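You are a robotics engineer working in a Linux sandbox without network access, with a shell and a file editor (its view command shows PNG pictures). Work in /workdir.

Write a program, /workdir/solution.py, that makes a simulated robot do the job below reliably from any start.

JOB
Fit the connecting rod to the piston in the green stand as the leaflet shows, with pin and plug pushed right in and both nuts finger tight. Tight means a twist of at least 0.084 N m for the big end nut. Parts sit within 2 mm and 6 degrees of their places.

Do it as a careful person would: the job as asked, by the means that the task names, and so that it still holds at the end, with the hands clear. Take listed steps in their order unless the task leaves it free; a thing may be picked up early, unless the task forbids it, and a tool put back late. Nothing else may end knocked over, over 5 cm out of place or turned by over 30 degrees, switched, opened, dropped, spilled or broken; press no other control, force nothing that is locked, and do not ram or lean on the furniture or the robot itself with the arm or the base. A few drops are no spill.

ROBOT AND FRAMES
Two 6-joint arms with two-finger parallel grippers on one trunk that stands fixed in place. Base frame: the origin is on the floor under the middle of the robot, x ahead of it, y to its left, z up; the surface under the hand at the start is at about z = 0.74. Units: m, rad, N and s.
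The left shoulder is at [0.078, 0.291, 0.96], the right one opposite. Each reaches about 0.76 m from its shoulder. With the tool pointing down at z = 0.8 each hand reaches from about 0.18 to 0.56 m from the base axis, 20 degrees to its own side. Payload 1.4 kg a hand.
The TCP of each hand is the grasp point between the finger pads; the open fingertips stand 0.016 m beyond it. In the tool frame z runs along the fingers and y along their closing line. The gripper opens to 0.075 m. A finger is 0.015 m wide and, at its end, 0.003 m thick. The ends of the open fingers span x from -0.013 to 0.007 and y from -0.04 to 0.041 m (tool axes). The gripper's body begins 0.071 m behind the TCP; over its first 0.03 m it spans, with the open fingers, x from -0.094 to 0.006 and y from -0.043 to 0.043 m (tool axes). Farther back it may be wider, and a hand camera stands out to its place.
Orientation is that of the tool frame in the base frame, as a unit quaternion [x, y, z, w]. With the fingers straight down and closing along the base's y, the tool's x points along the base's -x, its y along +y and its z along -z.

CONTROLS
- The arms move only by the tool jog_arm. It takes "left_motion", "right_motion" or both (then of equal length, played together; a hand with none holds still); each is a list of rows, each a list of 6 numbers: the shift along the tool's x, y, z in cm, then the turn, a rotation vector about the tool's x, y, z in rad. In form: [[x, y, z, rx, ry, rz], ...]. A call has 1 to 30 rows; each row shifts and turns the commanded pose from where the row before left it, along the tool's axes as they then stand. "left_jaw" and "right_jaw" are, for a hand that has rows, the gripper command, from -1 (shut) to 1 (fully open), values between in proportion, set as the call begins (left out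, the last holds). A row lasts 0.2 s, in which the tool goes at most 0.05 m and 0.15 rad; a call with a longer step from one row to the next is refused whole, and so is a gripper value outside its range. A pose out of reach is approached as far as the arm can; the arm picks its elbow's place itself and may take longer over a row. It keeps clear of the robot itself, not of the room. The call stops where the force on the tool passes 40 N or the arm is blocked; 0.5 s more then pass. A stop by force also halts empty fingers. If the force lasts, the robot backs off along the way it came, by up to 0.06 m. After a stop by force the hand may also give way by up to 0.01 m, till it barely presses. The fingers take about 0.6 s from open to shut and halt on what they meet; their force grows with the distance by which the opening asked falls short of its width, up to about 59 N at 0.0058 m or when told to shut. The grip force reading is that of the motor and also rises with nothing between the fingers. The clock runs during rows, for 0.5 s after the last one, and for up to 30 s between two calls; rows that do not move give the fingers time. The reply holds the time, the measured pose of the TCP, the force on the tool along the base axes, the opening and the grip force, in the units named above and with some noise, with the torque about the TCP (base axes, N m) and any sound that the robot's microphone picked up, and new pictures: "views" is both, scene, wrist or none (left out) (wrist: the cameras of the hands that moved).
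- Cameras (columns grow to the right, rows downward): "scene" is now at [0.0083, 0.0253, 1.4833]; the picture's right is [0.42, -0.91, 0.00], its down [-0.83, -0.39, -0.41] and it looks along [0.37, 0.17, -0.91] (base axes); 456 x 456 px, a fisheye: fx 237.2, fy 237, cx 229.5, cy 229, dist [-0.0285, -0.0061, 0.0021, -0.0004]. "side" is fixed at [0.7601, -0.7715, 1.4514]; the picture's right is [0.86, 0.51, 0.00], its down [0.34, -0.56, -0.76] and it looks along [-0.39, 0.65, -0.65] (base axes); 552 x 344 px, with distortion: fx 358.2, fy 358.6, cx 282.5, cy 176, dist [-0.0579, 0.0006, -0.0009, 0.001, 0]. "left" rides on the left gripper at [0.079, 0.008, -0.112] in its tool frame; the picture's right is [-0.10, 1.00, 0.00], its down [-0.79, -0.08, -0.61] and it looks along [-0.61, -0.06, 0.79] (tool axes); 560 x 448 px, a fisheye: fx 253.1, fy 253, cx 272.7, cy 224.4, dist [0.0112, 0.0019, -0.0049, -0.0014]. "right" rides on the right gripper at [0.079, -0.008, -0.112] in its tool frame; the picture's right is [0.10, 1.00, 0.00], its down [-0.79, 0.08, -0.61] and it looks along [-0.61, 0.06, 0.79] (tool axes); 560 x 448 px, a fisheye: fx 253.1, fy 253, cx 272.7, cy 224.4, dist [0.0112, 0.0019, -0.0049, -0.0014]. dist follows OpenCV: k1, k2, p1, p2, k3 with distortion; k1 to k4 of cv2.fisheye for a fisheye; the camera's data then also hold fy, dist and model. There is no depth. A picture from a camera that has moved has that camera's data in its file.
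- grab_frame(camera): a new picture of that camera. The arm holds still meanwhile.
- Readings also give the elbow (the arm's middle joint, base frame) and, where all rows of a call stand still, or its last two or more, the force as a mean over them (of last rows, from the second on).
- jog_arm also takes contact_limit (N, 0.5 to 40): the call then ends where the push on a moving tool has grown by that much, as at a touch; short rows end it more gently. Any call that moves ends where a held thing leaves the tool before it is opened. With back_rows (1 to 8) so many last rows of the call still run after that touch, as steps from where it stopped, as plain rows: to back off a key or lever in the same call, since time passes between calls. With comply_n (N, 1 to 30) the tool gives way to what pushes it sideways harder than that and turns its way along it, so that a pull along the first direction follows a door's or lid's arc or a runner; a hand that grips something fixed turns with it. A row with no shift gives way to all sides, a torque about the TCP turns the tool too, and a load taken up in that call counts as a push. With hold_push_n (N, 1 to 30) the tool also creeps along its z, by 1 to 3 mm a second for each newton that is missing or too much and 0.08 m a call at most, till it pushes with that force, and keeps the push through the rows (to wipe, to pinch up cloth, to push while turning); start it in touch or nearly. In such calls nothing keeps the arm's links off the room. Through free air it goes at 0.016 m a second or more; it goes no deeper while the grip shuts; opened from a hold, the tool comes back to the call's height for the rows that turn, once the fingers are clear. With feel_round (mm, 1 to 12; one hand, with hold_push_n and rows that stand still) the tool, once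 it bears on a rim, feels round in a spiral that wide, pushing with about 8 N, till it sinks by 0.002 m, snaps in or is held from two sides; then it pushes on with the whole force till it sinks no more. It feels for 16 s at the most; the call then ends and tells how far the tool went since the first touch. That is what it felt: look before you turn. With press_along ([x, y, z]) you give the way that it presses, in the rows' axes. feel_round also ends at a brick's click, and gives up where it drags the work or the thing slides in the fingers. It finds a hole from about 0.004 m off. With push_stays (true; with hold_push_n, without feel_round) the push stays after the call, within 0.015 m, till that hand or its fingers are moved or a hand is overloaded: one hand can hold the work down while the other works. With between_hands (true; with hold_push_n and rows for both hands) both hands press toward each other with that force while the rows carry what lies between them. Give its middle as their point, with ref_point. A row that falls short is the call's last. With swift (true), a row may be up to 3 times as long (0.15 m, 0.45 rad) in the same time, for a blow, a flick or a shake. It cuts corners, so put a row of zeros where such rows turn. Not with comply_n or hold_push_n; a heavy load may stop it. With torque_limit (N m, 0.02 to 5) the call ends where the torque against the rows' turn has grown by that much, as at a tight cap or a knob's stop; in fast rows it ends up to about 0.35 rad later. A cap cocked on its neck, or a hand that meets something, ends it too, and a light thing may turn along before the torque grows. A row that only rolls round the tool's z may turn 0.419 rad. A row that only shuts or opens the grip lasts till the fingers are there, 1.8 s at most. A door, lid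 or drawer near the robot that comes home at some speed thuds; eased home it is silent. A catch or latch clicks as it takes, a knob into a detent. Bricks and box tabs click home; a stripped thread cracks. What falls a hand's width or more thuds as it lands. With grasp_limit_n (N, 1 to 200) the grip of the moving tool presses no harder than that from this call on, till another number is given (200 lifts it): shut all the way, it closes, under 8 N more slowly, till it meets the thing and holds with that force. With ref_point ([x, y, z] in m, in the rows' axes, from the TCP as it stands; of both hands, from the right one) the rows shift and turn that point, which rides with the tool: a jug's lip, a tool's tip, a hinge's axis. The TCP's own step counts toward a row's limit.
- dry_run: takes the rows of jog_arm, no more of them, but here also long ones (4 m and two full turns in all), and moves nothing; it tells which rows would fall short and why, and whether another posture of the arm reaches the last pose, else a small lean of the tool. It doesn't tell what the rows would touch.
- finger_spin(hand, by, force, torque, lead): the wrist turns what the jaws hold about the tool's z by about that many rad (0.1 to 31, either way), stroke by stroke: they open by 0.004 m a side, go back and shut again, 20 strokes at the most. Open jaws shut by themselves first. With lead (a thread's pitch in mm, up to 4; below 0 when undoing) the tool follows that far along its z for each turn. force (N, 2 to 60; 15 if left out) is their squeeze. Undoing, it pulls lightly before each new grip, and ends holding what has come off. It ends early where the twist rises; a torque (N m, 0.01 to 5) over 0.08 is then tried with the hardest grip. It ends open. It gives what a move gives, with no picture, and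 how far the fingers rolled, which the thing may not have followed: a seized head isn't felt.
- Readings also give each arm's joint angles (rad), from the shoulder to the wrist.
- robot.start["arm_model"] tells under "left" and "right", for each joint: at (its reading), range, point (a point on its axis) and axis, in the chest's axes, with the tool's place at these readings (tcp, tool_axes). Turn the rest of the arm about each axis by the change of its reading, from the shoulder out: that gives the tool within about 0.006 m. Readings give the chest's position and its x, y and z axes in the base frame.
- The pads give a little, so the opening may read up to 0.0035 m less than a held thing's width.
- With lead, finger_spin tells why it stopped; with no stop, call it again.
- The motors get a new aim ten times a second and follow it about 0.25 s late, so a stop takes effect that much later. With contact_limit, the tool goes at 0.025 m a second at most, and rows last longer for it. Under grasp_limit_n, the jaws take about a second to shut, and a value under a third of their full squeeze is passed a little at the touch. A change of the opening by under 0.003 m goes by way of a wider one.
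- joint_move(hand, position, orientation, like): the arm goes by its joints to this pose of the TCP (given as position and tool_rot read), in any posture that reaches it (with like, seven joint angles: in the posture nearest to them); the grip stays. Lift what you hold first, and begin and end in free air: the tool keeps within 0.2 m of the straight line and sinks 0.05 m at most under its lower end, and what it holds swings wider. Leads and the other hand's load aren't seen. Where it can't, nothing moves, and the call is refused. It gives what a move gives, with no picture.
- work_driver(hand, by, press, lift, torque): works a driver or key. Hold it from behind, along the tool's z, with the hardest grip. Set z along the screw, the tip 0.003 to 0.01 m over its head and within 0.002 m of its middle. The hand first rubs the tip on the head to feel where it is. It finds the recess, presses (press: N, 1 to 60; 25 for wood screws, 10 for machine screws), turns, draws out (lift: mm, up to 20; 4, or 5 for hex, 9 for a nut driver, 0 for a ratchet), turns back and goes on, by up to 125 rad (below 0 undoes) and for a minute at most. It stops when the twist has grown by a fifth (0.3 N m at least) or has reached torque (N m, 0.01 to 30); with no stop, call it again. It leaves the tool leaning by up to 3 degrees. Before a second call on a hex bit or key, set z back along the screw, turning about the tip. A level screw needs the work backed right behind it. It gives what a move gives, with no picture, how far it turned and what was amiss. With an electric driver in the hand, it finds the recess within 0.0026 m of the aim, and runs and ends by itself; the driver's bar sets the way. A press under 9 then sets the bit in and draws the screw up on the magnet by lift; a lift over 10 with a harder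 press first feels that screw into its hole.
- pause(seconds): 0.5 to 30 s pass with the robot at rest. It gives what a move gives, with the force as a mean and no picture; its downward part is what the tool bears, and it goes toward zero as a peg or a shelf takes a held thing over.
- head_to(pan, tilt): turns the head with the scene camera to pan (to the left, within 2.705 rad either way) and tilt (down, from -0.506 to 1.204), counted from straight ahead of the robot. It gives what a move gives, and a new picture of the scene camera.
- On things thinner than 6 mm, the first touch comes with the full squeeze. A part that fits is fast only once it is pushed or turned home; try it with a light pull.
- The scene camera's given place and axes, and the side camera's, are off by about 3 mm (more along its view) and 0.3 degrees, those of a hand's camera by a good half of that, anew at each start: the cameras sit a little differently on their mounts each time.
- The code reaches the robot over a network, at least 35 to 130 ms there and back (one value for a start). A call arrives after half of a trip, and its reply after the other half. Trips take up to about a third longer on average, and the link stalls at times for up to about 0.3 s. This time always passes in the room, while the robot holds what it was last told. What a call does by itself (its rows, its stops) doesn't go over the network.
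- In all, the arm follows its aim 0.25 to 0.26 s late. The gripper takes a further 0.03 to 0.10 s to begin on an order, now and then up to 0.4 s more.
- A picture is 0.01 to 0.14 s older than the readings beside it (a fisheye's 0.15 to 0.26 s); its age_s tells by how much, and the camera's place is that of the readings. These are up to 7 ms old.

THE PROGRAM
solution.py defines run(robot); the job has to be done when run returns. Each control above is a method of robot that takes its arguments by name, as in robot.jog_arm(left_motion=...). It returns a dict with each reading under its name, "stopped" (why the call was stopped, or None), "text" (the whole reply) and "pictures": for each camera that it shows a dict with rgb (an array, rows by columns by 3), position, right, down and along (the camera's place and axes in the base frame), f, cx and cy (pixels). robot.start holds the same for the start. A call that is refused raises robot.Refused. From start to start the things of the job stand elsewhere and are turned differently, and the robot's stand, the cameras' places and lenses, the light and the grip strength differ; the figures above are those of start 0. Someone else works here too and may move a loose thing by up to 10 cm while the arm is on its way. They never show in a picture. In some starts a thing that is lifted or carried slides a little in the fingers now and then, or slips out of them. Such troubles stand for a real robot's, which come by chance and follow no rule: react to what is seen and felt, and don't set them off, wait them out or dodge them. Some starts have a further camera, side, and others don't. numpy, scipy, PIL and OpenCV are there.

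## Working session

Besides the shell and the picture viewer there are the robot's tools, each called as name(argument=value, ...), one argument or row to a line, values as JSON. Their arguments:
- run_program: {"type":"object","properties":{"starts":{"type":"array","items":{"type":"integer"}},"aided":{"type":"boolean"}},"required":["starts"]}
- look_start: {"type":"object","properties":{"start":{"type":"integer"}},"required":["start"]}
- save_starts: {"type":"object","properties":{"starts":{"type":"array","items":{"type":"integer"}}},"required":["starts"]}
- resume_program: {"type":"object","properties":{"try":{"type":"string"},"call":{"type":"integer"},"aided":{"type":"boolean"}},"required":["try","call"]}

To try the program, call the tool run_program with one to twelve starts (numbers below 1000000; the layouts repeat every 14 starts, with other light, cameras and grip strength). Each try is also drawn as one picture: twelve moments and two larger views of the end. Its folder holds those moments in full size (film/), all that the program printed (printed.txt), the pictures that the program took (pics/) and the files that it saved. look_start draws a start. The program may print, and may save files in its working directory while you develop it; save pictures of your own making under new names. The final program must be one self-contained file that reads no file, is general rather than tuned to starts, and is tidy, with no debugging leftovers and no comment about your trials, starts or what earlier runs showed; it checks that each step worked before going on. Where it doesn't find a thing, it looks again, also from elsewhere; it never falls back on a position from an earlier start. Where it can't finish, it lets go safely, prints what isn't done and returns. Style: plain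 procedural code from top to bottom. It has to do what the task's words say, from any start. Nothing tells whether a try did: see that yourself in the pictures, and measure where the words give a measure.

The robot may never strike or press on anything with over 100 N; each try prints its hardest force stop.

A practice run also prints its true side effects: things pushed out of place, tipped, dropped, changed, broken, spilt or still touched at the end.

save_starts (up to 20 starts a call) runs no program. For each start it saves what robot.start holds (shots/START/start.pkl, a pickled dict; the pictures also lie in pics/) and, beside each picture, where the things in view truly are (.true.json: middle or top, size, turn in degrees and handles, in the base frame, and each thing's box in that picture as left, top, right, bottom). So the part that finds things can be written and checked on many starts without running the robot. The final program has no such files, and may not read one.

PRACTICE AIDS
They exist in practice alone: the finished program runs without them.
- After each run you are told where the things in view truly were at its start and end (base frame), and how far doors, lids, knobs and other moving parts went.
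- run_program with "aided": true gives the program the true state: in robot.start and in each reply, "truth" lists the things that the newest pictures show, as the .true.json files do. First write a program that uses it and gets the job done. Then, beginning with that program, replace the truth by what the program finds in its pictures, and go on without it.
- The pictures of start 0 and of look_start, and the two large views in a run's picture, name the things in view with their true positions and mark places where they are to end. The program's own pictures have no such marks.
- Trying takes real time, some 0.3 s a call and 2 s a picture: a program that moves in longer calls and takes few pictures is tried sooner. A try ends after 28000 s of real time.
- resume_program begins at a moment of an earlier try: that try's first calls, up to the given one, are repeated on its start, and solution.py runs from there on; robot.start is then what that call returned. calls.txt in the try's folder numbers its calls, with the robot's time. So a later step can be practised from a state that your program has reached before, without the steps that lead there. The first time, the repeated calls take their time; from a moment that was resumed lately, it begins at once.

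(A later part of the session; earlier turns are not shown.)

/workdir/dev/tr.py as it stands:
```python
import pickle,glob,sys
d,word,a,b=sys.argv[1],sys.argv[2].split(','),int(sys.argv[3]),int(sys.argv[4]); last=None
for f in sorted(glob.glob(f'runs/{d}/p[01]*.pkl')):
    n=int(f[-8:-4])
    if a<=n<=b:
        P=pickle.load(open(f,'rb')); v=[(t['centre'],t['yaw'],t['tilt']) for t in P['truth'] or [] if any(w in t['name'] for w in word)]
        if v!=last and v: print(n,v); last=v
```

View /workdir/runs/045_start160/film.png

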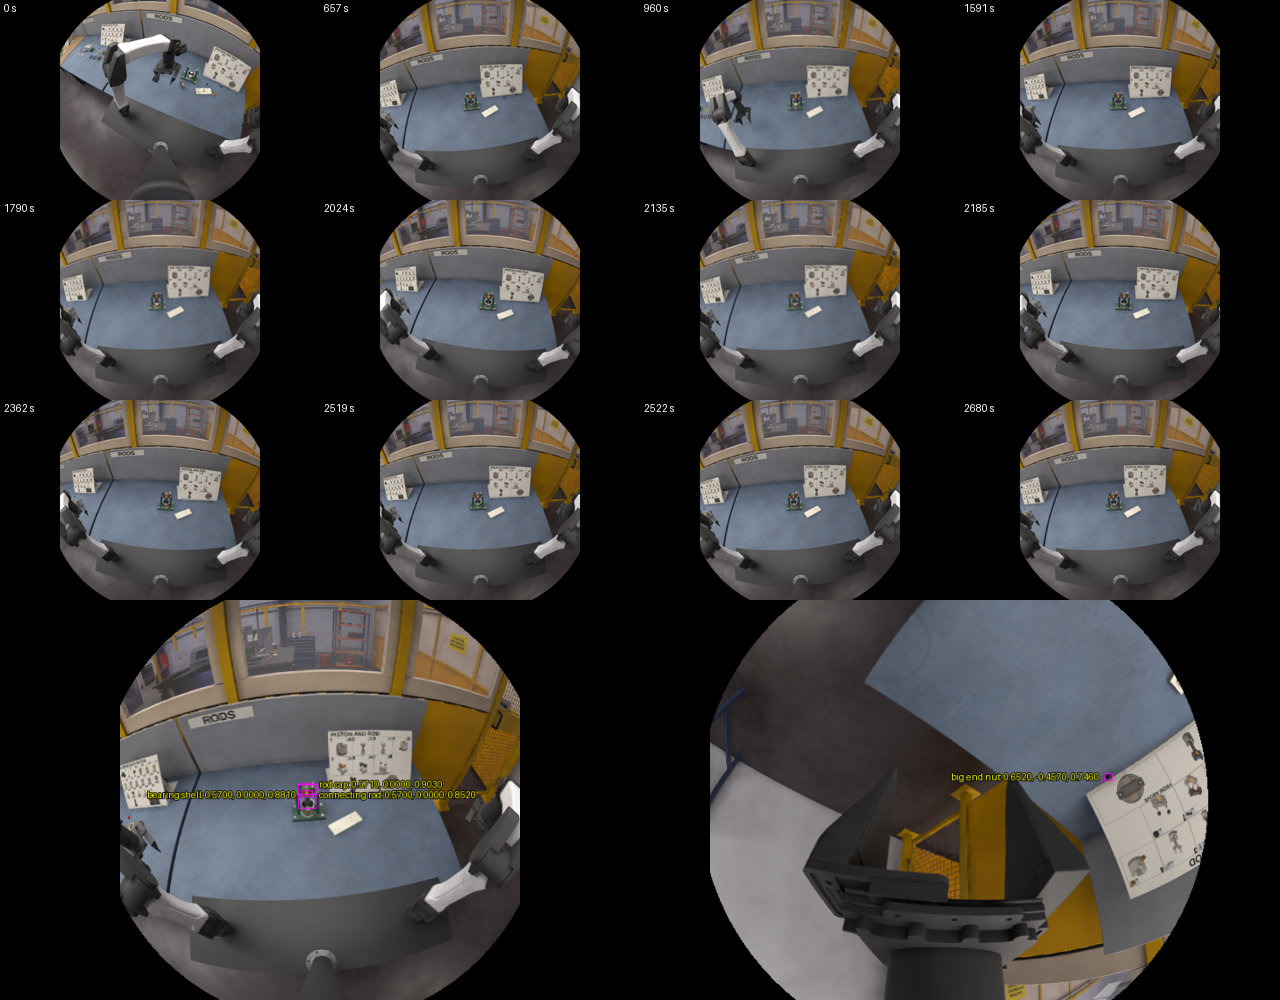

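```bash
cd /workdir && python3 dev/tr.py runs/045_start160 nut 300 480 | head -40; cat src/45_spot.py; grep -n "recognise nut 2\|survey nut\|plan nut 2" runs/045_start159/log.txt | cut -c1-150; cat dev/pv.py
```

```text
# ---------------------------------------------------------------- spotting things on the bench by colour and outline

PAINT = dict(stand=GREEN, leaflet=CREAM, block=CREAM, rod=STEEL, cap=STEEL, pin=STEEL, shell=COPPER, plug=COPPER,
             nut=BLACK)
SPOTTED = dict(block=0.5, rod=0.42, cap=0.33, pin=0.3, shell=0.15, plug=0.1, nut=0.25)

# The ways in which each thing can rest on the bench, the usual one first, and the turn after which each repeats.
ON_END, UPSIDE_DOWN, HALF_TURN = turn(-EY * 90 * DEG), turn(EX * np.pi), turn(EZ * np.pi)
RESTS = dict(
    stand=[(shift(), 180)], leaflet=[(shift(), 360)], block=[(shift(), 180)],
    rod=[(shift(z=9.3) @ ON_END, 360), (shift(z=12.1) @ turn(EX * 77 * DEG), 360)],
    cap=[(shift(), 180), (shift(z=12.5) @ ON_END, 360), (shift(z=23.8) @ UPSIDE_DOWN, 180),
         (shift(z=33) @ turn(EX * 90 * DEG), 360)],
    shell=[(shift(z=20), 180), (shift(z=12.5) @ ON_END, 360), (UPSIDE_DOWN, 180)],
    pin=[(shift(z=7.9), 180), (shift(z=20.5) @ ON_END, 15)],
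    plug=[(shift(z=7) @ turn(EY * 17 * DEG), 360), (shift(z=10) @ ON_END, 15)],
    nut=[(shift(), 60), (shift(z=6.5) @ turn(EX * 90 * DEG), 180)])


def grown(mask, border):
    return cv2.dilate(np.uint8(mask), np.ones((2 * border + 1,) * 2, np.uint8)) > 0


def silhouette(view, solid, border=0):
    """A mask of the pixels that a placed solid covers, and where its corner lies in the picture."""
    front = ((solid["tri"][:, 0] - view["T"][:3, 3]) * solid["normal"]).sum(1) < 0
    corners = project(view, solid["tri"][front])
    low = np.floor(corners.min((0, 1))).astype(int) - border
    count = np.zeros(2 * (np.ceil(corners.max((0, 1))).astype(int) + border + 1 - low)[::-1], np.int16)
    for triangle, sign in zip(np.int32((corners - low + 0.25) * 32), solid["sign"][front]):
        count += cv2.fillConvexPoly(np.zeros_like(count), triangle, int(sign), shift=4)
    return cv2.resize(np.float32(count > 0), None, fx=0.5, fy=0.5, interpolation=cv2.INTER_AREA) > 0.6, low


def covered(view, solids, border):
    """A mask of the whole picture: the pixels on or near these solids."""
    mask = np.zeros(view["image"].shape[:2], np.uint8)
    for solid in solids:
        ahead = ((solid["tri"] - view["T"][:3, 3]) @ view["T"][:3, 2] > 0.02).all(1)
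        for triangle in project(view, solid["tri"][ahead]):
            cv2.fillConvexPoly(mask, np.int32(triangle * 16), 1, shift=4)
    return grown(mask, border)


def paint_maps(view, sort, known, area):
    """How much each pixel looks like a sort of thing and like bare ground, within an area and apart from known solids.

    An area is a pose on the bench or the block and half its length and width."""
    pixels = np.moveaxis(np.indices(view["image"].shape[:2])[::-1], 0, -1).astype(float)
    free = in_frame(view, pixels) & ~covered(view, known, 1) & ~covered(view, view["masks"], 4)
    free &= (np.abs(apply(inv(area[0]), on_level(view, pixels, area[0][2, 3]))[..., :2]) < area[1]).all(-1)
    r, g, b = np.moveaxis(np.log(cv2.GaussianBlur(view["image"], (0, 0), 0.6) + 6), -1, 0)
    light, warm, green = (r + g + b) / 3, r - b, g - (r + b) / 2
    bare = free & (warm <= np.percentile(warm[free], 45) + 0.05) if free.any() else ~free
    near = cv2.GaussianBlur(np.float32(bare), (0, 0), 14) + 1e-4
    light, warm, green = (x - np.median(x[bare]) for x in (light, warm, green))

    def ramp(x, low, high):
        return np.float32(np.clip((x - low) / (high - low), 0, 1))

    if area[0][2, 3] > BENCH + 0.005:
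        shade = np.maximum(ramp(light, -0.15, -0.4), ramp(warm, 0.3, 0.6))
        return shade * free, np.where(free, 1 - shade, np.float32(0.5))
    light, warm = (x - cv2.GaussianBlur(np.float32(x * bare), (0, 0), 14) / near for x in (light, warm))
    copper, leafy = ramp(warm, 0.55, 0.9), ramp(green, 0.1, 0.25) * ramp(warm, 0.6, 0.4)
    amid_copper = ramp(cv2.GaussianBlur(copper, (0, 0), 3), 0.15, 0.35)
    shades = {GREEN: leafy, COPPER: copper, BLACK: ramp(light, -0.2, -0.6) * (1 - leafy) * (1 - copper),
              CREAM: ramp(light, 0.1, 0.3) * ramp(warm, 0.1, 0.25),
              STEEL: ramp(warm, 0.07, 0.2) * (1 - leafy) * (1 - amid_copper * (sort == "pin"))}
    ground = ramp(np.abs(light), 0.4, 0.2) * ramp(warm, 0.2, 0.07)
    return shades[PAINT[sort]] * free, np.where(free, ground, np.float32(0.1))


def spot(view, sort, known, area, rests):
    """Likely resting poses of a sort of thing in an area, best first, each with a score up to 1."""
    shade, ground = paint_maps(view, sort, known, area)
    solid, level, found = MESH[sort], area[0][2, 3], []
    size = np.sort(np.ptp(solid["edge"], axis=(0, 1))) * view["focal"][0] / norm((view["T"] - area[0])[:3, 3])
    heat = cv2.GaussianBlur(shade, (0, 0), size[1] / 4) * cv2.blur(ground, (int(2 * size[2]) + 3,) * 2)
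    rim = int(np.clip(size[0] / 4, 2, 6))
    for _ in range(6):
        _, peak, _, pixel = cv2.minMaxLoc(heat)
        cv2.circle(heat, pixel, int(0.6 * size[2] + 2), 0, -1)
        if peak < 0.02:
            break
        tried = []
        for rest, period in rests:
            for yaw in np.arange(0, period, 10) * DEG:
                T = turn(EZ * yaw) @ rest
                centre = (apply(T, solid["edge"]).min((0, 1)) + apply(T, solid["edge"]).max((0, 1))) / 2
                T[:3, 3] += on_level(view, np.array(pixel), level + centre[2]) - centre
                inside, low = silhouette(view, placed(solid, T), rim + 2)
                ring = grown(inside, rim + 1) & ~grown(inside, 1)
                if not inside.any():
                    continue
                reach = int(0.35 * size[2] + 2)
                a, b = (gathered(image, np.argwhere(mask)[:, ::-1] + low, 1 / mask.sum(), reach)
                        for image, mask in ((shade, inside), (0.5 * (ground + 1 - shade), ring)))
                _, score, _, at = cv2.minMaxLoc(a * b * b)
                ends = on_level(view, np.array([pixel, np.add(pixel, at) - reach]), level + centre[2])
                tried.append((score, pose(p=ends[1] - ends[0]) @ T))
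        found += sorted(tried, key=lambda entry: -entry[0])[:1]
    return sorted(found, key=lambda entry: -entry[0])


def best_fit(view, solid, guesses, covariance, masks, random, rounds, shade=None):
    """The best of many fits that begin near the guesses, or near the best one so far.

    With a shade, a fit counts for less where it does not lie on that."""
    def tried(guess):
        T, _, score = fit([view], solid, guess, covariance, masks)
        if shade is None:
            return T, score, score
        inside, low = silhouette(view, placed(solid, T), 6)
        within, around = (lookup(shade, np.argwhere(mask)[None, :32000, ::-1] + low).mean() if mask.any() else 0
                          for mask in (inside, grown(inside, 5) & ~grown(inside, 1)))
        return T, score * min(within / 0.35, 1) + 0.2 * (within - 2 * around - 0.4), score + within - 2 * around

    fits = [tried(T) for T in guesses]
    for _ in range(rounds * bool(fits)):
        fits.append(tried(nudge(max(fits, key=lambda f: f[2])[0], random.multivariate_normal(np.zeros(6), covariance))))
    return max(fits, key=lambda f: f[2], default=(None, 0.0))[:2]


5:[10 16s 34s] survey nut 1 2 0 [ 499.9 -279.7  740. ]
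6:[10 16s 34s] survey nut 2 1 0 [649.9 -74.3 740. ]
425:[509 1086s 1638s] recognise nut 2 1 0.8226385
427:[509 1086s 1638s] plan nut 2 right 0.6 None 0.6329017569026483
573:[691 1508s 2368s] recognise nut 2 2 0
575:[694 1517s 2376s] survey nut 2 0 0 [516.4   5.6 740. ]
580:[696 1523s 2384s] recognise nut 2 2 0.1618046
582:[699 1532s 2393s] survey nut 2 0 0 [516.4   5.6 740. ]
584:[701 1539s 2399s] recognise nut 2 2 0
586:[704 1547s 2407s] survey nut 2 0 0 [516.4   5.6 740. ]
587:[707 1558s 2416s] recognise nut 2 1 0
595:[711 1576s 2431s] recognise nut 2 2 0.34105694
596:[714 1592s 2442s] recognise nut 2 1 0
597:[717 1604s 2452s] recognise nut 2 1 0
598:[720 1617s 2461s] recognise nut 2 1 0
600:[723 1630s 2472s] recognise nut 2 2 0
601:[727 1647s 2484s] recognise nut 2 1 0
609:[731 1662s 2498s] recognise nut 2 2 0.4731997
619:[733 1670s 2508s] recognise nut 2 2 0.22374755
620:[736 1683s 2518s] recognise nut 2 1 0
621:[738 1688s 2523s] recognise nut 2 1 0
626:[741 1699s 2534s] recognise nut 2 2 0.24400648
627:[745 1713s 2546s] recognise nut 2 1 0
628:[750 1728s 2559s] recognise nut 2 1 0
629:[754 1741s 2568s] recognise nut 2 1 0
630:[756 1746s 2573s] recognise nut 2 1 0
631:[759 1754s 2579s] recognise nut 2 1 0
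# usage: pv.py dir n [n...] [names=a,b] [zoom=name] [raw=1]: overlays of beliefs
exec(open('/workdir/dev/lib.py').read())
log=print
o=dict(a.split('=') for a in sys.argv if '=' in a); A=[a for a in sys.argv[1:] if '=' not in a]
ims=[]; size=tuple(map(int,o.get('size','600x500').split('x')))
for n in A:
    if 'start' in n: d=n; continue
    P=pickle.load(open(f'runs/{d}/p{int(n):04d}.pkl','rb')); job=P['job']
    hand=[h for h in P['pictures']][0]; pic=P['pictures'][hand]
    if hand=='scene': v=make_view(pic,stated_pose(pic))
    else:
        arm=job[hand]; v=make_view(pic,None); v['arm']=arm; aimed(job,v)
        for nm in o.get('sight','').split(','):
            if nm=='held': sight_held(job,v,spread(1.5,[2,5,2]))
            elif nm: sight(job,v,nm.replace('_',' '))
        aimed(job,v)
    names=[x.replace('_',' ') for x in o.get('names','stand').split(',')]
    box=None
    if 'zoom' in o:
        if o['zoom']=='all': box=[0,0,*v['image'].shape[1::-1]]
        else:
            z=o['zoom'].replace('_',' '); px=project(v,placed(MESH[kind(z)],where(job,z))['edge'][:,0]); m=float(o.get('m',25)); box=[*(px.min(0)-m),*(px.max(0)+m)]
    sol=[placed(MESH[kind(x)],where(job,x)) for x in names]
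    if 'raw' in o: sol=[placed(MESH['nut'],shift(0,0,5000))]
    ims.append(draw(v,sol,box=box,size=size,flip=hand!='scene'))
sheet(ims,int(o.get('cols',2)))
```

```bash
cd /workdir && cat src/30_shapes.py src/40_vision.py
```

```text
# ---------------------------------------------------------------- the things of the job, in mm
# Each has the axes of the stand when it is fitted: x the way the pin goes in, y from post to post, z up.

BORE_Z, JOINT_Z, CAP_TOP, STUD_Y, FACE_X, PITCH = 45.4, 151.4, 175.3, 26.15, -27.2, 1.25
LEAFLET_LEAN = shift(z=5) @ turn(EY * 30.3 * DEG)


def arc(radius, z, side):
    return [(-radius * np.cos(a), z + side * radius * np.sin(a)) for a in np.linspace(0, np.pi, 17)]


def stand_mesh():
    pieces = [cuboid((-42.16, 42.16), (-72, 72), (0, 13), GREEN), round_z(tube(29.1, 32.93, 13, 23), CREAM, n=40)]
    pocket = mirrored([(16.1, 127.2), (16.1, 148.42), (12.7, 148.42), (10.16, 144.2), (10.16, 135.5)])
    for side in (1, -1):
        pieces.append(cuboid((-16.17, 16.17), (side * 33.7, side * 47.43), (13, 148.42), GREEN))
        pieces.append(loft([[(x, side * y, z) for x, z in pocket] for y in (27.5, 33.7)], STEEL))
        pieces += [hexagon(10.08, 13, 19.4, STEEL, (x, side * 60.53)) for x in (-29.23, 29.23)]
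    return join(*pieces)


def piston_mesh():
    def wall(radius, side):
        start = np.arcsin(13.08 / radius)
        return [(radius * np.cos(a), side * radius * np.sin(a)) for a in np.linspace(start, np.pi - start, 18)]

    crown = [(np.clip(30.12 * np.cos(a), FACE_X, -FACE_X), 30.12 * np.sin(a)) for a in np.arange(48) * np.pi / 24]
    pieces = [loft([[(x, y, z) for x, y in crown] for z in (14, 55.7)], STEEL),
              placed(round_x(tube(0.01, 9.11, FACE_X - 0.02, FACE_X + 1), STEEL), shift(z=BORE_Z))]
    for side in (1, -1):
        skirt = wall(30.12, side) + wall(26.17, side)[::-1]
        pieces.append(loft([[(x, y, z) for x, y in skirt] for z in (55.6, 67.77)], STEEL))
        pieces.append(plate(mirrored([(12.9, 55.5), (9.13, 58.6)]), side * 10.37, side * 27.17, STEEL))
    solid = join(*pieces)
    solid["paint"][(np.abs(solid["edge"][..., 2] / MM - 55.6) < 0.2).all(1)] = UNSEEN
    return solid


def rod_mesh():
    big_end = mirrored([(33, 106), (33, 90.3), (21.2, 90.3), (10.15, 79.6)]) + arc(17.05, 106, -1)
    eye = [(8.2, 7.7), (9.3, 8.7), (12.2, 8.7), (13.35, 7.5)]
    stud = [(0.01, 106), (3.8, 106), (3.8, 145), (2.8, 146), (0.01, 146)]
    return join(plate(big_end, -9.1, 9.1, STEEL), plate(mirrored([(6.55, 9), (9.6, 79.61)]), -5.1, 5.1, STEEL),
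                round_x(eye + [(r, -x) for r, x in eye[::-1]], STEEL),
                *[round_z(stud, UNSEEN, (0, y), 12) for y in (-STUD_Y, STUD_Y)])


def shell_mesh(half=-1, flange=10.2):
    side = [(14.55, 12.55), (20, 12.55), (20, flange), (16.9, flange)]
    return round_x([(r, -x) for r, x in side] + side[::-1], COPPER, half)


def cap_mesh():
    outline = mirrored([(33, 0), (33, 23.8), (19.34, 23.8), (19.34, 16.5), (9.1, 22.8)]) + arc(16.5, 0, 1)
    holes = [round_z(tube(0.01, 4.56, 22.8, 23.81), STEEL, (0, y), 16) for y in (-STUD_Y, STUD_Y)]
    return join(plate(outline, -9.33, 9.33, STEEL), shell_mesh(1, 9.33), *holes)


def hand_mesh(gap):
    sections = [(13.84, 6.25, -6.37, 3.02), (-15, 8.31, -27.39, 6.15), (-45, 8.57, -45.38, 18.28),
                (-60, 9.55, -75.78, 23.23)]
    fingers = [loft([[(x, side * (gap / 2 + y), z) for x, y in ((a, 0), (a, thick), (b, 0.6 * thick), (b, 0))]
                     for z, a, b, thick in sections], BLACK) for side in (1, -1)]
    return join(*fingers, cuboid((-94, 2), (-46, 46), (-80, -63), UNSEEN))


MESH = dict(
    stand=stand_mesh(), piston=piston_mesh(), rod=rod_mesh(), shell=shell_mesh(), cap=cap_mesh(),
    pin=round_x([(5.4, -20.5), (7.05, -20.5), (7.9, -19.65), (7.9, 19.65), (7.05, 20.5), (5.4, 20.5)], STEEL),
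    plug=round_x([(0.01, -10), (7.7, -10), (8.15, -9.5), (8.15, -3), (4.73, -3), (4.73, 8.5), (3.3, 10), (0.01, 10)],
                 COPPER),
    nut=join(hexagon(13.2, 0, 12.5, BLACK), round_z(tube(0.01, 4.85, 11.5, 12.51), BLACK, n=16)),
    block=join(cuboid((-27.5, 27.5), (-72, 72), (0, 9), CREAM),
               *[cuboid((-12.9, 12.9), (y - 1.3, y + 1.3), (9, 12.4), CREAM) for y in (-30.9, -59.7)]),
    leaflet=join(placed(cuboid((0, 3), (-211, 211), (0, 302), CREAM), LEAFLET_LEAN),
                 cuboid((0, 193), (-211, 211), (0, 3), UNSEEN)))

BOXES = dict(
    stand=[((-43, -72, 0), (43, 72, 20)), ((-16.5, 27.5, 0), (16.5, 47.5, 148.5)),
           ((-16.5, -47.5, 0), (16.5, -27.5, 148.5))],
    piston=[((-27.5, -30, 0), (27.5, 30, 68))],
    rod=[((-9, -12, -12), (9, 12, 82)), ((-9.5, -33, 84), (9.5, 33, 106)), ((-4, -30, 106), (4, 30, 146))],
    shell=[((-12.5, -20, -20), (12.5, 20, 0))], cap=[((-12.5, -33, 0), (12.5, 33, 24))],
    pin=[((-20.5, -8, -8), (20.5, 8, 8))], plug=[((-10, -8, -8), (10, 8, 8))],
    nut=[((-7.5, -6.5, 0), (7.5, 6.5, 12.5))], block=[((-28, -73, 0), (28, 73, 10))])


# ---------------------------------------------------------------- cameras

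def make_view(picture, camera_pose):
    """A picture with the pose of its camera; 'masks' lists meshes that hide things in it."""
    image = picture["rgb"].astype(np.float32)
    fine = image - cv2.GaussianBlur(image, (0, 0), 1.5)
    grain = 1.5 * np.median(np.abs(fine[image.sum(2) > 60]))
    return dict(image=image, grain=max(grain, 0.7), T=camera_pose, masks=[], edges=[], dist=np.array(picture["dist"]),
                focal=np.array([picture["f"], picture["fy"]]), centre=np.array([picture["cx"], picture["cy"]]))


def stated_pose(picture):
    return pose(square(np.array([picture["right"], picture["down"], picture["along"]]).T), picture["position"])


def fisheye(view, angle):
    k, a2 = view["dist"], angle ** 2
    return 1 + a2 * (k[0] + a2 * (k[1] + a2 * (k[2] + a2 * k[3])))


def project(view, points):
    p = (points - view["T"][:3, 3]) @ view["T"][:3, :3]
    r = np.hypot(p[..., 0], p[..., 1]) + 1e-12
    angle = np.minimum(np.arctan2(r, p[..., 2]), 1.4)
    return p[..., :2] * (angle * fisheye(view, angle) / r)[..., None] * view["focal"] + view["centre"]


def rays(view, pixels):
    d = (pixels - view["centre"]) / view["focal"]
    angle = r = np.minimum(norm(d), 1.3)
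    for _ in range(4):
        angle = r / fisheye(view, angle)
    local = np.concatenate([unit(d) * np.sin(angle)[..., None], np.cos(angle)[..., None]], -1)
    return local @ view["T"][:3, :3].T


def on_level(view, pixels, z):
    """Where the pixels' rays meet a level plane."""
    d, eye = rays(view, pixels), view["T"][:3, 3]
    return eye + d * ((z - eye[2]) / np.minimum(d[..., 2], -1e-3))[..., None]


def in_frame(view, pixels, border=4):
    size = np.array(view["image"].shape[1::-1])
    inside = ((pixels > border) & (pixels < size - 1 - border)).all(-1)
    return inside & (norm((pixels - view["centre"]) / view["focal"]) < 1.04)


def lookup(image, pixels):
    pixels = pixels.astype(np.float32)
    return cv2.remap(image, pixels[..., 0], pixels[..., 1], cv2.INTER_LINEAR, borderMode=cv2.BORDER_REPLICATE)


# ---------------------------------------------------------------- fitting meshes to the edges in pictures

def hidden(eye, points, solid, slack=0.4 * MM):
    """Which points the solid hides from the eye."""
    corners = solid["tri"] - eye
    volume = np.linalg.det(corners)
    front = ((corners[:, 0] * solid["normal"]).sum(1) < 0) & (np.abs(volume) > 1e-13)
    corners = corners[front]
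    dual = np.cross(corners[:, [1, 2, 0]], corners[:, [2, 0, 1]]) / volume[front, None, None]
    sight = points - eye
    sight = (sight - slack * unit(sight)).T
    a, b, c = (dual[:, i] @ sight for i in range(3))
    return solid["sign"][front] @ ((a > 0) & (b > 0) & (c > 0) & (a + b + c > 1)) > 0


def edge_samples(view, solid, masks=(), spacing=3.0):
    """Points on the visible edges of a placed solid, with each edge's outward normal in the picture."""
    eye = view["T"][:3, 3]
    facing = np.einsum("efk,ek->ef", solid["flanks"], eye - solid["edge"].mean(1)) > 0
    rim = facing[:, 0] != facing[:, 1]
    crease = facing.all(1) & ((solid["flanks"][:, 0] * solid["flanks"][:, 1]).sum(1) < 0.85)
    chosen = np.flatnonzero((rim | crease) & (solid["paint"] != UNSEEN))
    ends = project(view, solid["edge"][chosen])
    length = norm(ends[:, 1] - ends[:, 0]) + 1e-6
    run = np.cumsum(length)
    marks = np.arange(spacing / 2, run[-1], spacing)
    which = np.searchsorted(run, marks)
    index, share = chosen[which], 1 - (run[which] - marks) / length[which]
    a, b = solid["edge"][index, 0], solid["edge"][index, 1]
    point = a + share[:, None] * (b - a)
    lifted = point + 0.05 * MM * unit(solid["flanks"][index].sum(1))
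    pixel = project(view, point)
    normal = unit(project(view, point + 0.1 * MM * unit(b - a)) - pixel)[:, ::-1] * [1, -1]
    normal *= np.where(((project(view, lifted) - pixel) * normal).sum(1) < 0, -1, 1)[:, None]
    keep = in_frame(view, pixel)
    for other in (solid, *masks, *view["masks"]):
        keep[keep] = ~hidden(eye, lifted[keep], other)
    found = dict(point=point, pixel=pixel, normal=normal, rim=rim[index], paint=solid["paint"][index],
                 index=index, share=share)
    return {key: value[keep] for key, value in found.items()}


def edge_offsets(view, samples, reach):
    """For each sample, how far along its normal the picture has an edge, and how clear that is (0 to 1)."""
    normal, step = samples["normal"], 0.5
    offsets = np.arange(-reach - 1.5, reach + 1.6, step)
    line = samples["pixel"][:, None] + offsets[:, None] * normal[:, None]
    tangent = (normal[:, ::-1] * [1, -1])[:, None]
    profile = sum(lookup(view["image"], line + side * tangent) for side in (-1.2, 0, 1.2)) / 3
    profile = profile ** 2 / (2 * profile.mean((1, 2), keepdims=True) + 2)
    slope = profile[:, 3:] - profile[:, :-3]
    grey = slope.mean(2, keepdims=True)
    slope = np.sqrt(grey[..., 0] ** 2 + 3 * ((slope - grey) ** 2).mean(2))
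    before, here, after = slope[:, :-2], slope[:, 1:-1], slope[:, 2:]
    offsets = (offsets[3:] + offsets[:-3])[1:-1] / 2
    clear = here ** 2 / (here ** 2 + (2 + 2 * view["grain"]) ** 2)
    merit = ((here >= before) & (here > after)) * clear * here ** 0.3 * np.exp(-(offsets / reach) ** 2)
    best = (np.arange(len(merit)), merit.argmax(1))
    peak = 0.5 * (after - before)[best] / np.maximum((2 * here - before - after)[best], 1e-6)
    return offsets[best[1]] + step * np.clip(peak, -0.5, 0.5), clear[best] ** 2 * (merit[best] > 0)


def crowded(samples):
    """Samples with another edge so near that the picture blurs the two into one."""
    apart = samples["pixel"][None] - samples["pixel"][:, None]
    normal = samples["normal"]
    across = np.abs((apart * normal[:, None]).sum(2))
    return ((across > 0.6) & (across < 2.8) & (norm(apart) < 3.2) & (np.abs(normal @ normal.T) > 0.9)).any(1)


def pixel_rates(view, samples, about):
    """How far each sample moves along its normal (px) as its solid is nudged about a point."""
    point, normal = samples["point"], samples["normal"]
    rate = np.stack([((project(view, point + 1e-5 * e) - samples["pixel"]) * normal).sum(1) for e in np.eye(3)], 1)
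    return np.hstack([rate, np.cross(point - about, rate)]) / 1e-5


def edge_terms(view, solid, masks, reach):
    """Samples of a placed solid, their offsets to the picture's edges (px), and their weights."""
    samples = edge_samples(view, solid, masks, spacing=2.0 if reach < 3 else 3.0)
    if "only" in view:
        keep = samples["rim"] & (samples["paint"] == view["only"])
        samples = {key: value[keep] for key, value in samples.items()}
    if not len(samples["point"]):
        return samples, np.zeros(0), np.zeros(0)
    offset, clear = edge_offsets(view, samples, reach)
    trust = np.where(crowded(samples), 0.15, 1.0) * np.where(samples["rim"], 1.0, 0.5)
    samples["match"] = np.sqrt(clear) * np.exp(-0.5 * (offset / 0.7) ** 2)
    samples["trust"] = trust
    return samples, offset, clear * trust


def fit(views, solid, guess, covariance, masks=(), reaches=(7, 5, 4, 3, 2.5, 2, 2), begin=None):
    """The pose of a solid, near the guess, that lays its edges on those in the views.

    Returns the pose, the information that the pictures hold about it, and the share of edges that match."""
    T = guess if begin is None else begin
    stiffness = np.linalg.inv(covariance)
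    for reach in reaches:
        here = placed(solid, T)
        terms = [(view, *edge_terms(view, here, masks, reach)) for view in views]
        terms = [t for t in terms if len(t[2])]
        if sum(len(t[2]) for t in terms) < 8:
            return guess, np.zeros((6, 6)), 0.0
        rates = np.vstack([pixel_rates(view, samples, T[:3, 3]) for view, samples, _, _ in terms])
        offset, weight = (np.concatenate([t[i] for t in terms]) for i in (2, 3))
        step = np.zeros(6)
        for scale in reach * np.array([0.6, 0.4, 0.25, 0.25]):
            w = weight / (1 + ((offset - rates @ step) / scale) ** 2) ** 2 / (0.3 * reach) ** 2
            information = rates.T @ (rates * w[:, None])
            step = np.linalg.solve(information + stiffness, rates.T @ (w * offset) + stiffness @ between(T, guess))
        T = nudge(T, step)
    match, trust = (np.concatenate([t[1][key] for t in terms]) for key in ("match", "trust"))
    return T, information, float(match @ trust / trust.sum())


def search(view, solid, guess, covariance, masks):
    """Like fit, from several beginnings where the guess may be many pixels off."""
    middle = apply(guess, solid["edge"].mean((0, 1)))
    pixel = project(view, middle)
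    rates = (project(view, middle + 1e-4 * np.eye(3)) - pixel).T / 1e-4 @ carried(middle - guess[:3, 3])[:3]
    doubt = np.sqrt(np.linalg.eigvalsh(rates @ covariance @ rates.T)[-1])
    masks = [m for m in masks if overlap(view, placed(solid, guess), m, 3 * doubt + 8)]
    samples = edge_samples(view, placed(solid, guess), masks)
    if doubt < 2.5 or not len(samples["point"]):
        return fit([view], solid, guess, covariance, masks, reaches=(5, 4, 3, 2.5, 2, 2))
    steps = likely_shifts(view, samples, int(min(3 * doubt, 60)))
    fits = [fit([view], solid, guess, covariance, masks, begin=swung(view, guess, pixel, step)) for step in steps]
    strayed = np.array([between(guess, f[0]) for f in fits])
    unlikely = (strayed @ np.linalg.inv(covariance) * strayed).sum(1)
    return fits[np.argmax([f[2] for f in fits] - 0.004 * unlikely)]


def overlap(view, a, b, border):
    a, b = project(view, a["edge"][:, 0]), project(view, b["edge"][:, 0])
    return (a.min(0) < b.max(0) + border).all() and (b.min(0) < a.max(0) + border).all()


def edge_maps(view):
    """The cosine and sine of twice the direction of the picture's edges, scaled by how clear they are."""
    if not view["edges"]:
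        image = cv2.GaussianBlur(view["image"], (0, 0), 0.8)
        dx, dy = (cv2.Sobel(image, cv2.CV_32F, *order) / 8 for order in ((1, 0), (0, 1)))
        xx, xy, yy = (dx * dx).sum(2), (dx * dy).sum(2), (dy * dy).sum(2)
        floor = 3 * (1 + view["grain"]) ** 2
        view["edges"] = [cv2.GaussianBlur(np.float32(x / (xx + yy + floor)), (0, 0), 1.0) for x in (xx - yy, 2 * xy)]
    return view["edges"]


def gathered(shade, pixels, weights, reach):
    """For each shift up to the reach, what the weighted pixels gather from a one-channel image."""
    spots = np.round(pixels).astype(int)
    low = spots.min(0)
    stamp = np.zeros(np.ptp(spots, axis=0)[::-1] + 1, np.float32)
    np.add.at(stamp, tuple((spots - low).T[::-1]), weights)
    size = np.array(stamp.shape[::-1]) + 2 * reach
    patch = cv2.warpAffine(shade, np.c_[np.eye(2), reach - low], tuple(map(int, size)), flags=cv2.INTER_NEAREST)
    return cv2.matchTemplate(patch, stamp, cv2.TM_CCORR)


def likely_shifts(view, samples, reach):
    """No shift, and the two shifts (px) that lay the samples best on the picture's edges."""
    x, y = samples["normal"].T
    total = sum(gathered(shade, samples["pixel"], weights, reach)
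                for shade, weights in zip(edge_maps(view), (x * x - y * y, 2 * x * y)))
    steps = [np.zeros(2)]
    for _ in range(2):
        at = cv2.minMaxLoc(total)[3]
        cv2.circle(total, at, 6, -1e9, -1)
        steps += [np.subtract(at, reach)] * int(norm(np.subtract(at, reach)) > 3)
    return steps


def swung(view, T, pixel, step):
    """T swung about the camera so that what showed at a pixel shows a step away."""
    a, b = rays(view, np.array([pixel, pixel + step]))
    return turn(unit(np.cross(a, b)) * np.arccos(min(a @ b, 1)), view["T"][:3, 3]) @ T
```

```bash
cd /workdir && cat dev/tr.py; python3 dev/tr.py 045_start160 nut 300 480 | head -40; sed -n 520,575p runs/045_start159/log.txt | cut -c1-220; sed -n 632,720p runs/045_start159/log.txt | cut -c1-220
```

```text
import pickle,glob,sys
d,word,a,b=sys.argv[1],sys.argv[2].split(','),int(sys.argv[3]),int(sys.argv[4]); last=None
for f in sorted(glob.glob(f'runs/{d}/p[01]*.pkl')):
    n=int(f[-8:-4])
    if a<=n<=b:
        P=pickle.load(open(f,'rb')); v=[(t['centre'],t['yaw'],t['tilt']) for t in P['truth'] or [] if any(w in t['name'] for w in word)]
        if v!=last and v: print(n,v); last=v
305 [([0.58, -0.169, 0.746], -106.0, 0), ([0.629, -0.317, 0.746], 149.0, 0)]
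325 [([0.583, -0.17, 0.779], -106.0, 0), ([0.629, -0.317, 0.746], 149.0, 0)]
331 [([0.652, -0.457, 0.746], 128.0, 90), ([0.629, -0.317, 0.746], 149.0, 0)]
[600 1324s 2036s]   fit ['nut'] 0.50 [  -0.2   -0.3   -0.4    8.9   -6.9 -353.5]
[600 1324s 2036s]   fit ['nut'] 0.50 [  -0.3   -0.2   -0.4    9.1   -7.8 -326.3]
[600 1324s 2036s] in_work nut 2 False [0.  0.  3.8] [-0.  0. -0.] [([0.57, -0.026, 0.924], -9.0, 0), ([0.57, 0.026, 0.921], -141.0, 0)]
[601 1325s 2037s]   trim True 1 [-0.3 -0.2  0.1]
[602 1331s 2049s]   stroke [12.2] [ 0.8  1.  -0.1 -5.3 -3.2  4. ]
[604 1337s 2060s]   back [ 1.6 -1.8  1.4  2.5 -1.7 -5.8] [-1.2  1.2 -1. ]
[604 1337s 2060s]   trim True 0 [ 1.7 -1.8  1.4]
[605 1344s 2075s]   stroke [12.2] [-0.2  1.2 -0.3 -3.7  2.5  6.4]
[607 1350s 2086s]   back [  1.9   0.4  11.9   6.1 -26.8  -6.2] [-2.7  0.9 -8. ]
[608 1351s 2087s]   trim True 1 [ 0.3 -0.2 -0.9]
[609 1357s 2100s]   stroke [12.2] [ 0.4  0.9 -1.2 -3.3  0.4  1.5]
[611 1363s 2111s]   back [  0.4   0.7  -3.5   0.7 -14.3  -9.6] [-3.1  0.5 -5.6]
[612 1364s 2112s]   trim True 1 [0.8 0.7 2. ]
[613 1371s 2127s]   stroke [12.2] [ 0.9  0.5  0.7 -3.2 -5.  -0.5]
[615 1377s 2138s]   back [-1.9 -0.  -2.8 -0.1 -8.7 -6.5] [-1.9  0.5 -3.6]
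[616 1377s 2140s]   fit ['stand'] 0.77 [-1.3 -1.  -0.6 -1.9  2.8 -0.6]
[616 1377s 2140s]   fit ['nut'] 0.67 [  0.9   0.5  -0.4  -9.3   3.6 659.8]
[616 1377s 2140s] in_work nut 2 True [0.9 0.2 1.7] [-0.5  0.2 37.8] [([0.57, -0.026, 0.923], -113.0, 0), ([0.57, 0.026, 0.921], -141.0, 0)]
[616 1377s 2140s]   trim True 0 [-1.1  0.5 -2.2]
[617 1384s 2154s]   stroke [12.2] [ 1.1  1.2  0.2 -4.5 -0.5  3.7]
[619 1390s 2165s]   back [  0.8   1.1   0.2  -2.2 -11.4  -4.4] [-2.6 -0.3 -3.7]
[619 1390s 2165s]   trim True 0 [1.  1.1 0.1]
[628 1406s 2205s]   stroke [12.5 12.5 12.5 12.5 12.5 12.5 12.5 12.5 12.5] [ 0.7  1.  -2.9 -0.4  7.   4.4]
[630 1413s 2216s]   back [ -0.9   0.9   0.5   0.5 -15.3  -6.8] [-2.1 -0.9 -4.1]
[630 1413s 2216s]   trim True 0 [-0.7  0.9  0.5]
[639 1430s 2253s]   stroke [12.2 12.2 12.2 12.2 12.2 12.2 12.2 12.2 12.2] [  0.    1.1   3.5  -1.  -10.7   0.9]
[641 1436s 2264s]   back [-2.9  0.3  0.2  1.5 -8.  -5.3] [-0.1 -1.1 -4.2]
[641 1436s 2264s]   trim True 0 [-2.8  0.3  0.3]
[644 1442s 2275s] NOTE jog_arm stopped in row 6 (right hand): the held thing left the tool; the commanded pose is now the measured one stopped in row 6 (right hand): the held thing left the tool; the commanded pose is no
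[645 1443s 2275s]   stroke [11.8 11.8  0. ] [-16.9  10.3   2.2  11.8  36.   40.3]
[647 1447s 2281s]   back [-23.8   4.1   3.8  35.2 118.9  16.4] [ 8.  -4.1 -7.2]
[648 1447s 2283s]   fit ['stand'] 0.78 [-0.5 -0.1 -0.2 -1.1 -0.7  1.4]
[648 1447s 2283s]   fit ['nut'] 0.68 [  1.3   0.9   0.5  -9.6   5.  608. ]
[648 1447s 2283s] in_work nut 2 True [1.1 0.1 0.8] [-0.5  0.3 34.8] [([0.571, -0.026, 0.921], -136.0, 1), ([0.571, 0.026, 0.921], -141.0, 1)]
[657 1456s 2297s]   trim False 9 [-24.8   3.3   7.6]
[658 1459s 2300s]   stroke [0.] [-28.7  11.9  -0.5  -1.8 111.6  34.9]
[660 1462s 2303s]   back [-26.6  11.7  -0.7   1.5 103.7  34.2] [ 8.  -8.  -6.8]
[661 1462s 2305s]   fit ['stand'] 0.77 [-1.1  0.1 -0.3 -1.1  1.   1.7]
[661 1462s 2305s]   fit ['nut'] 0.67 [  1.4  -0.5   0.7   4.4   8.1 277.8]
[661 1462s 2305s] in_work nut 2 True [ 1.3 -0.2  1.5] [ 0.2  0.5 15.9] [([0.571, -0.026, 0.921], -136.0, 1), ([0.571, 0.026, 0.921], -141.0, 1)]
[670 1472s 2319s]   trim False 9 [-26.4  10.4   1.8]
[671 1474s 2323s]   stroke [0.] [-22.8   3.3  -2.1  -1.2 111.1  13.8]
[673 1477s 2326s]   back [-24.3   3.1  -1.7  -1.4 118.9  15.4] [ 8.  -8.  -5.7]
[674 1477s 2328s]   fit ['stand'] 0.83 [ 0.1 -0.8 -0.  -1.2 -0.7 -0.6]
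[674 1477s 2328s]   fit ['nut'] 0.75 [  1.6  -1.3  -0.1  -7.3   1.2 287.2]
[674 1477s 2328s] in_work nut 2 True [ 1.5 -0.4  1.4] [-0.4  0.1 16.5] [([0.571, -0.026, 0.921], -136.0, 1), ([0.571, 0.026, 0.921], -141.0, 1)]
[683 1486s 2345s]   trim False 9 [-25.6   4.3  -0.8]
[684 1489s 2349s]   stroke [0.] [-17.2   2.6  -2.2   0.8  88.9   9.4]
[686 1492s 2352s]   back [-24.5   2.4  -2.9  -2.1 124.   12.2] [ 8.  -8.  -3.7]
[687 1492s 2354s]   fit ['stand'] 0.81 [-0.3 -1.4 -0.2 -2.   0.9 -2.8]
[687 1492s 2354s]   fit ['nut'] 0.81 [  1.6   0.8  -0.6  14.1  16.9 269. ]
[687 1492s 2354s] in_work nut 2 True [1.4 0.1 0.8] [ 0.8  1.  15.4] [([0.571, -0.026, 0.921], -136.0, 1), ([0.571, 0.026, 0.921], -141.0, 1)]
[691 1508s 2367s]   fit ['block'] 0.83 [-2.4  0.4 -0.2  0.3  1.2 -1.3]
[691 1508s 2368s] recognise nut 2 2 0
[694 1517s 2376s] survey block 2 2 [ 443.8 -128.   740. ]
[694 1517s 2376s] survey nut 2 0 0 [516.4   5.6 740. ]
[759 1754s 2579s] Traceback (most recent call last):
  File "solution.py", line 1980, in advance
    arm = holder(job, name) or pick(job, name)
                               ~~~~^^^^^^^^^^^
  File "solution.py", line 1663, in pick
    locate(job, name)
    ~~~~~~^^^^^^^^^^^
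  File "solution.py", line 1416, in locate
    raise Unfinished("the %s was not found" % name)
<run_path>.Unfinished: the nut 2 was not found

[759 1754s 2579s] strokes left 60 50 0.3239870286166459
[759 1754s 2579s] strokes left 60 56 0.5961690246606428
[759 1754s 2579s] strokes left 60 62 0.7905745911610693
[759 1754s 2579s] strokes left 60 68 0.8952620059755101
[759 1754s 2580s] strokes right 120 56 0.14845600223767885
[759 1754s 2580s] strokes right 120 62 0.37630559242143097
[759 1754s 2580s] strokes right 120 68 0.42084756832498393
[759 1754s 2580s] strokes right 60 50 0.8178091638600409
[759 1754s 2580s] strokes right 60 56 0.9880267027624068
[759 1754s 2580s] strokes right 60 62 0.9523057706778251
[759 1754s 2580s] strokes right 60 68 0.9040506650330286
[762 1760s 2586s]   fit ['stand'] 0.81 [-0.2  2.1  0.6  2.6 -0.7  2.5]
[764 1765s 2592s]   fit ['stand'] 0.75 [-3.1 -1.1 -0.8 -1.5  8.2 -1.2]
[764 1765s 2592s]   fit ['nut'] 0.62 [ -0.2  -0.5   0.9   8.3   5.5 265.4]
[764 1765s 2592s]   fit ['nut'] 0.60 [ -0.   -2.    1.    5.2   2.4 269.3]
[764 1765s 2592s] in_work nut 2 True [-0.2 -0.1  0.9] [ 0.5  0.3 15.2] [([0.57, -0.026, 0.921], -136.0, 0)]
[765 1766s 2593s]   trim True 1 [ 1.7 -0.2 -0.7]
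[769 1774s 2609s]   stroke [13.4 12.2 12.5 13.4] [  0.2   1.2  -0.8  -2.4 -16.7  20.9]
[771 1778s 2615s]   back [  3.5   0.    6.9   7.8 -20.5  -4.1] [-2.6 -0.1 -4.9]
[772 1778s 2616s]   fit ['stand'] 0.75 [-1.2 -0.3 -0.5 -0.1  3.2 -0.6]
[772 1778s 2617s]   fit ['nut'] 0.67 [  0.4  -0.2   0.    7.7 -17.9   1.1]
[772 1778s 2617s] in_work nut 2 True [ 0.3 -0.   0.7] [ 0.4 -1.   0.1] [([0.57, -0.026, 0.921], -150.0, 0)]
[773 1782s 2620s] CHECKPOINT nut 2done
[776 1787s 2626s]   fit ['stand'] 0.71 [-0.1  0.3 -0.   0.4 -0.9  0.2]
[776 1787s 2626s]   fit ['piston'] 0.76 [-1.8 -0.   0.6  0.3  0.1 -0. ]
[780 1794s 2631s]   trim True 2 [0.6 0.1 1.3]
[782 1796s 2632s]   trim True 2 [ 0.2 -0.4 -1. ]
[784 1798s 2634s]   trim True 2 [-0.8 -1.2 -0.5]
[785 1799s 2635s]   trim True 1 [-0.2  0.9  1.1]
[786 1800s 2637s]   work 1 0 [-1.8  1.9  2.3]
[787 1802s 2641s]   work 4 0 [-1.3  1.7  2.8]
[788 1806s 2649s]   work 8 0.7 [-0.7  1.4  3.3]
[791 1812s 2658s]   fit ['stand'] 0.78 [ 1.2 -1.3  0.2  0.3 -0.1 -3.4]
[791 1812s 2658s]   fit ['piston'] 0.79 [ 0.3 -0.1  0.  -0.2 -0.2 -0.1]
[791 1812s 2658s]   fit ['plug'] 0.82 [ 0.9  0.  -0.  -0.6 -2.   1. ]
[791 1812s 2658s] in_work plug True [ 0.8 -0.  -0. ] [-0.  -0.1  0. ] [([0.551, 0.0, 0.786], -91.0, 90)]
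[791 1812s 2658s]   copper 0.82164085
[791 1812s 2658s] CHECKPOINT plugin
[791 1812s 2658s] CHECKPOINT plugdone
```

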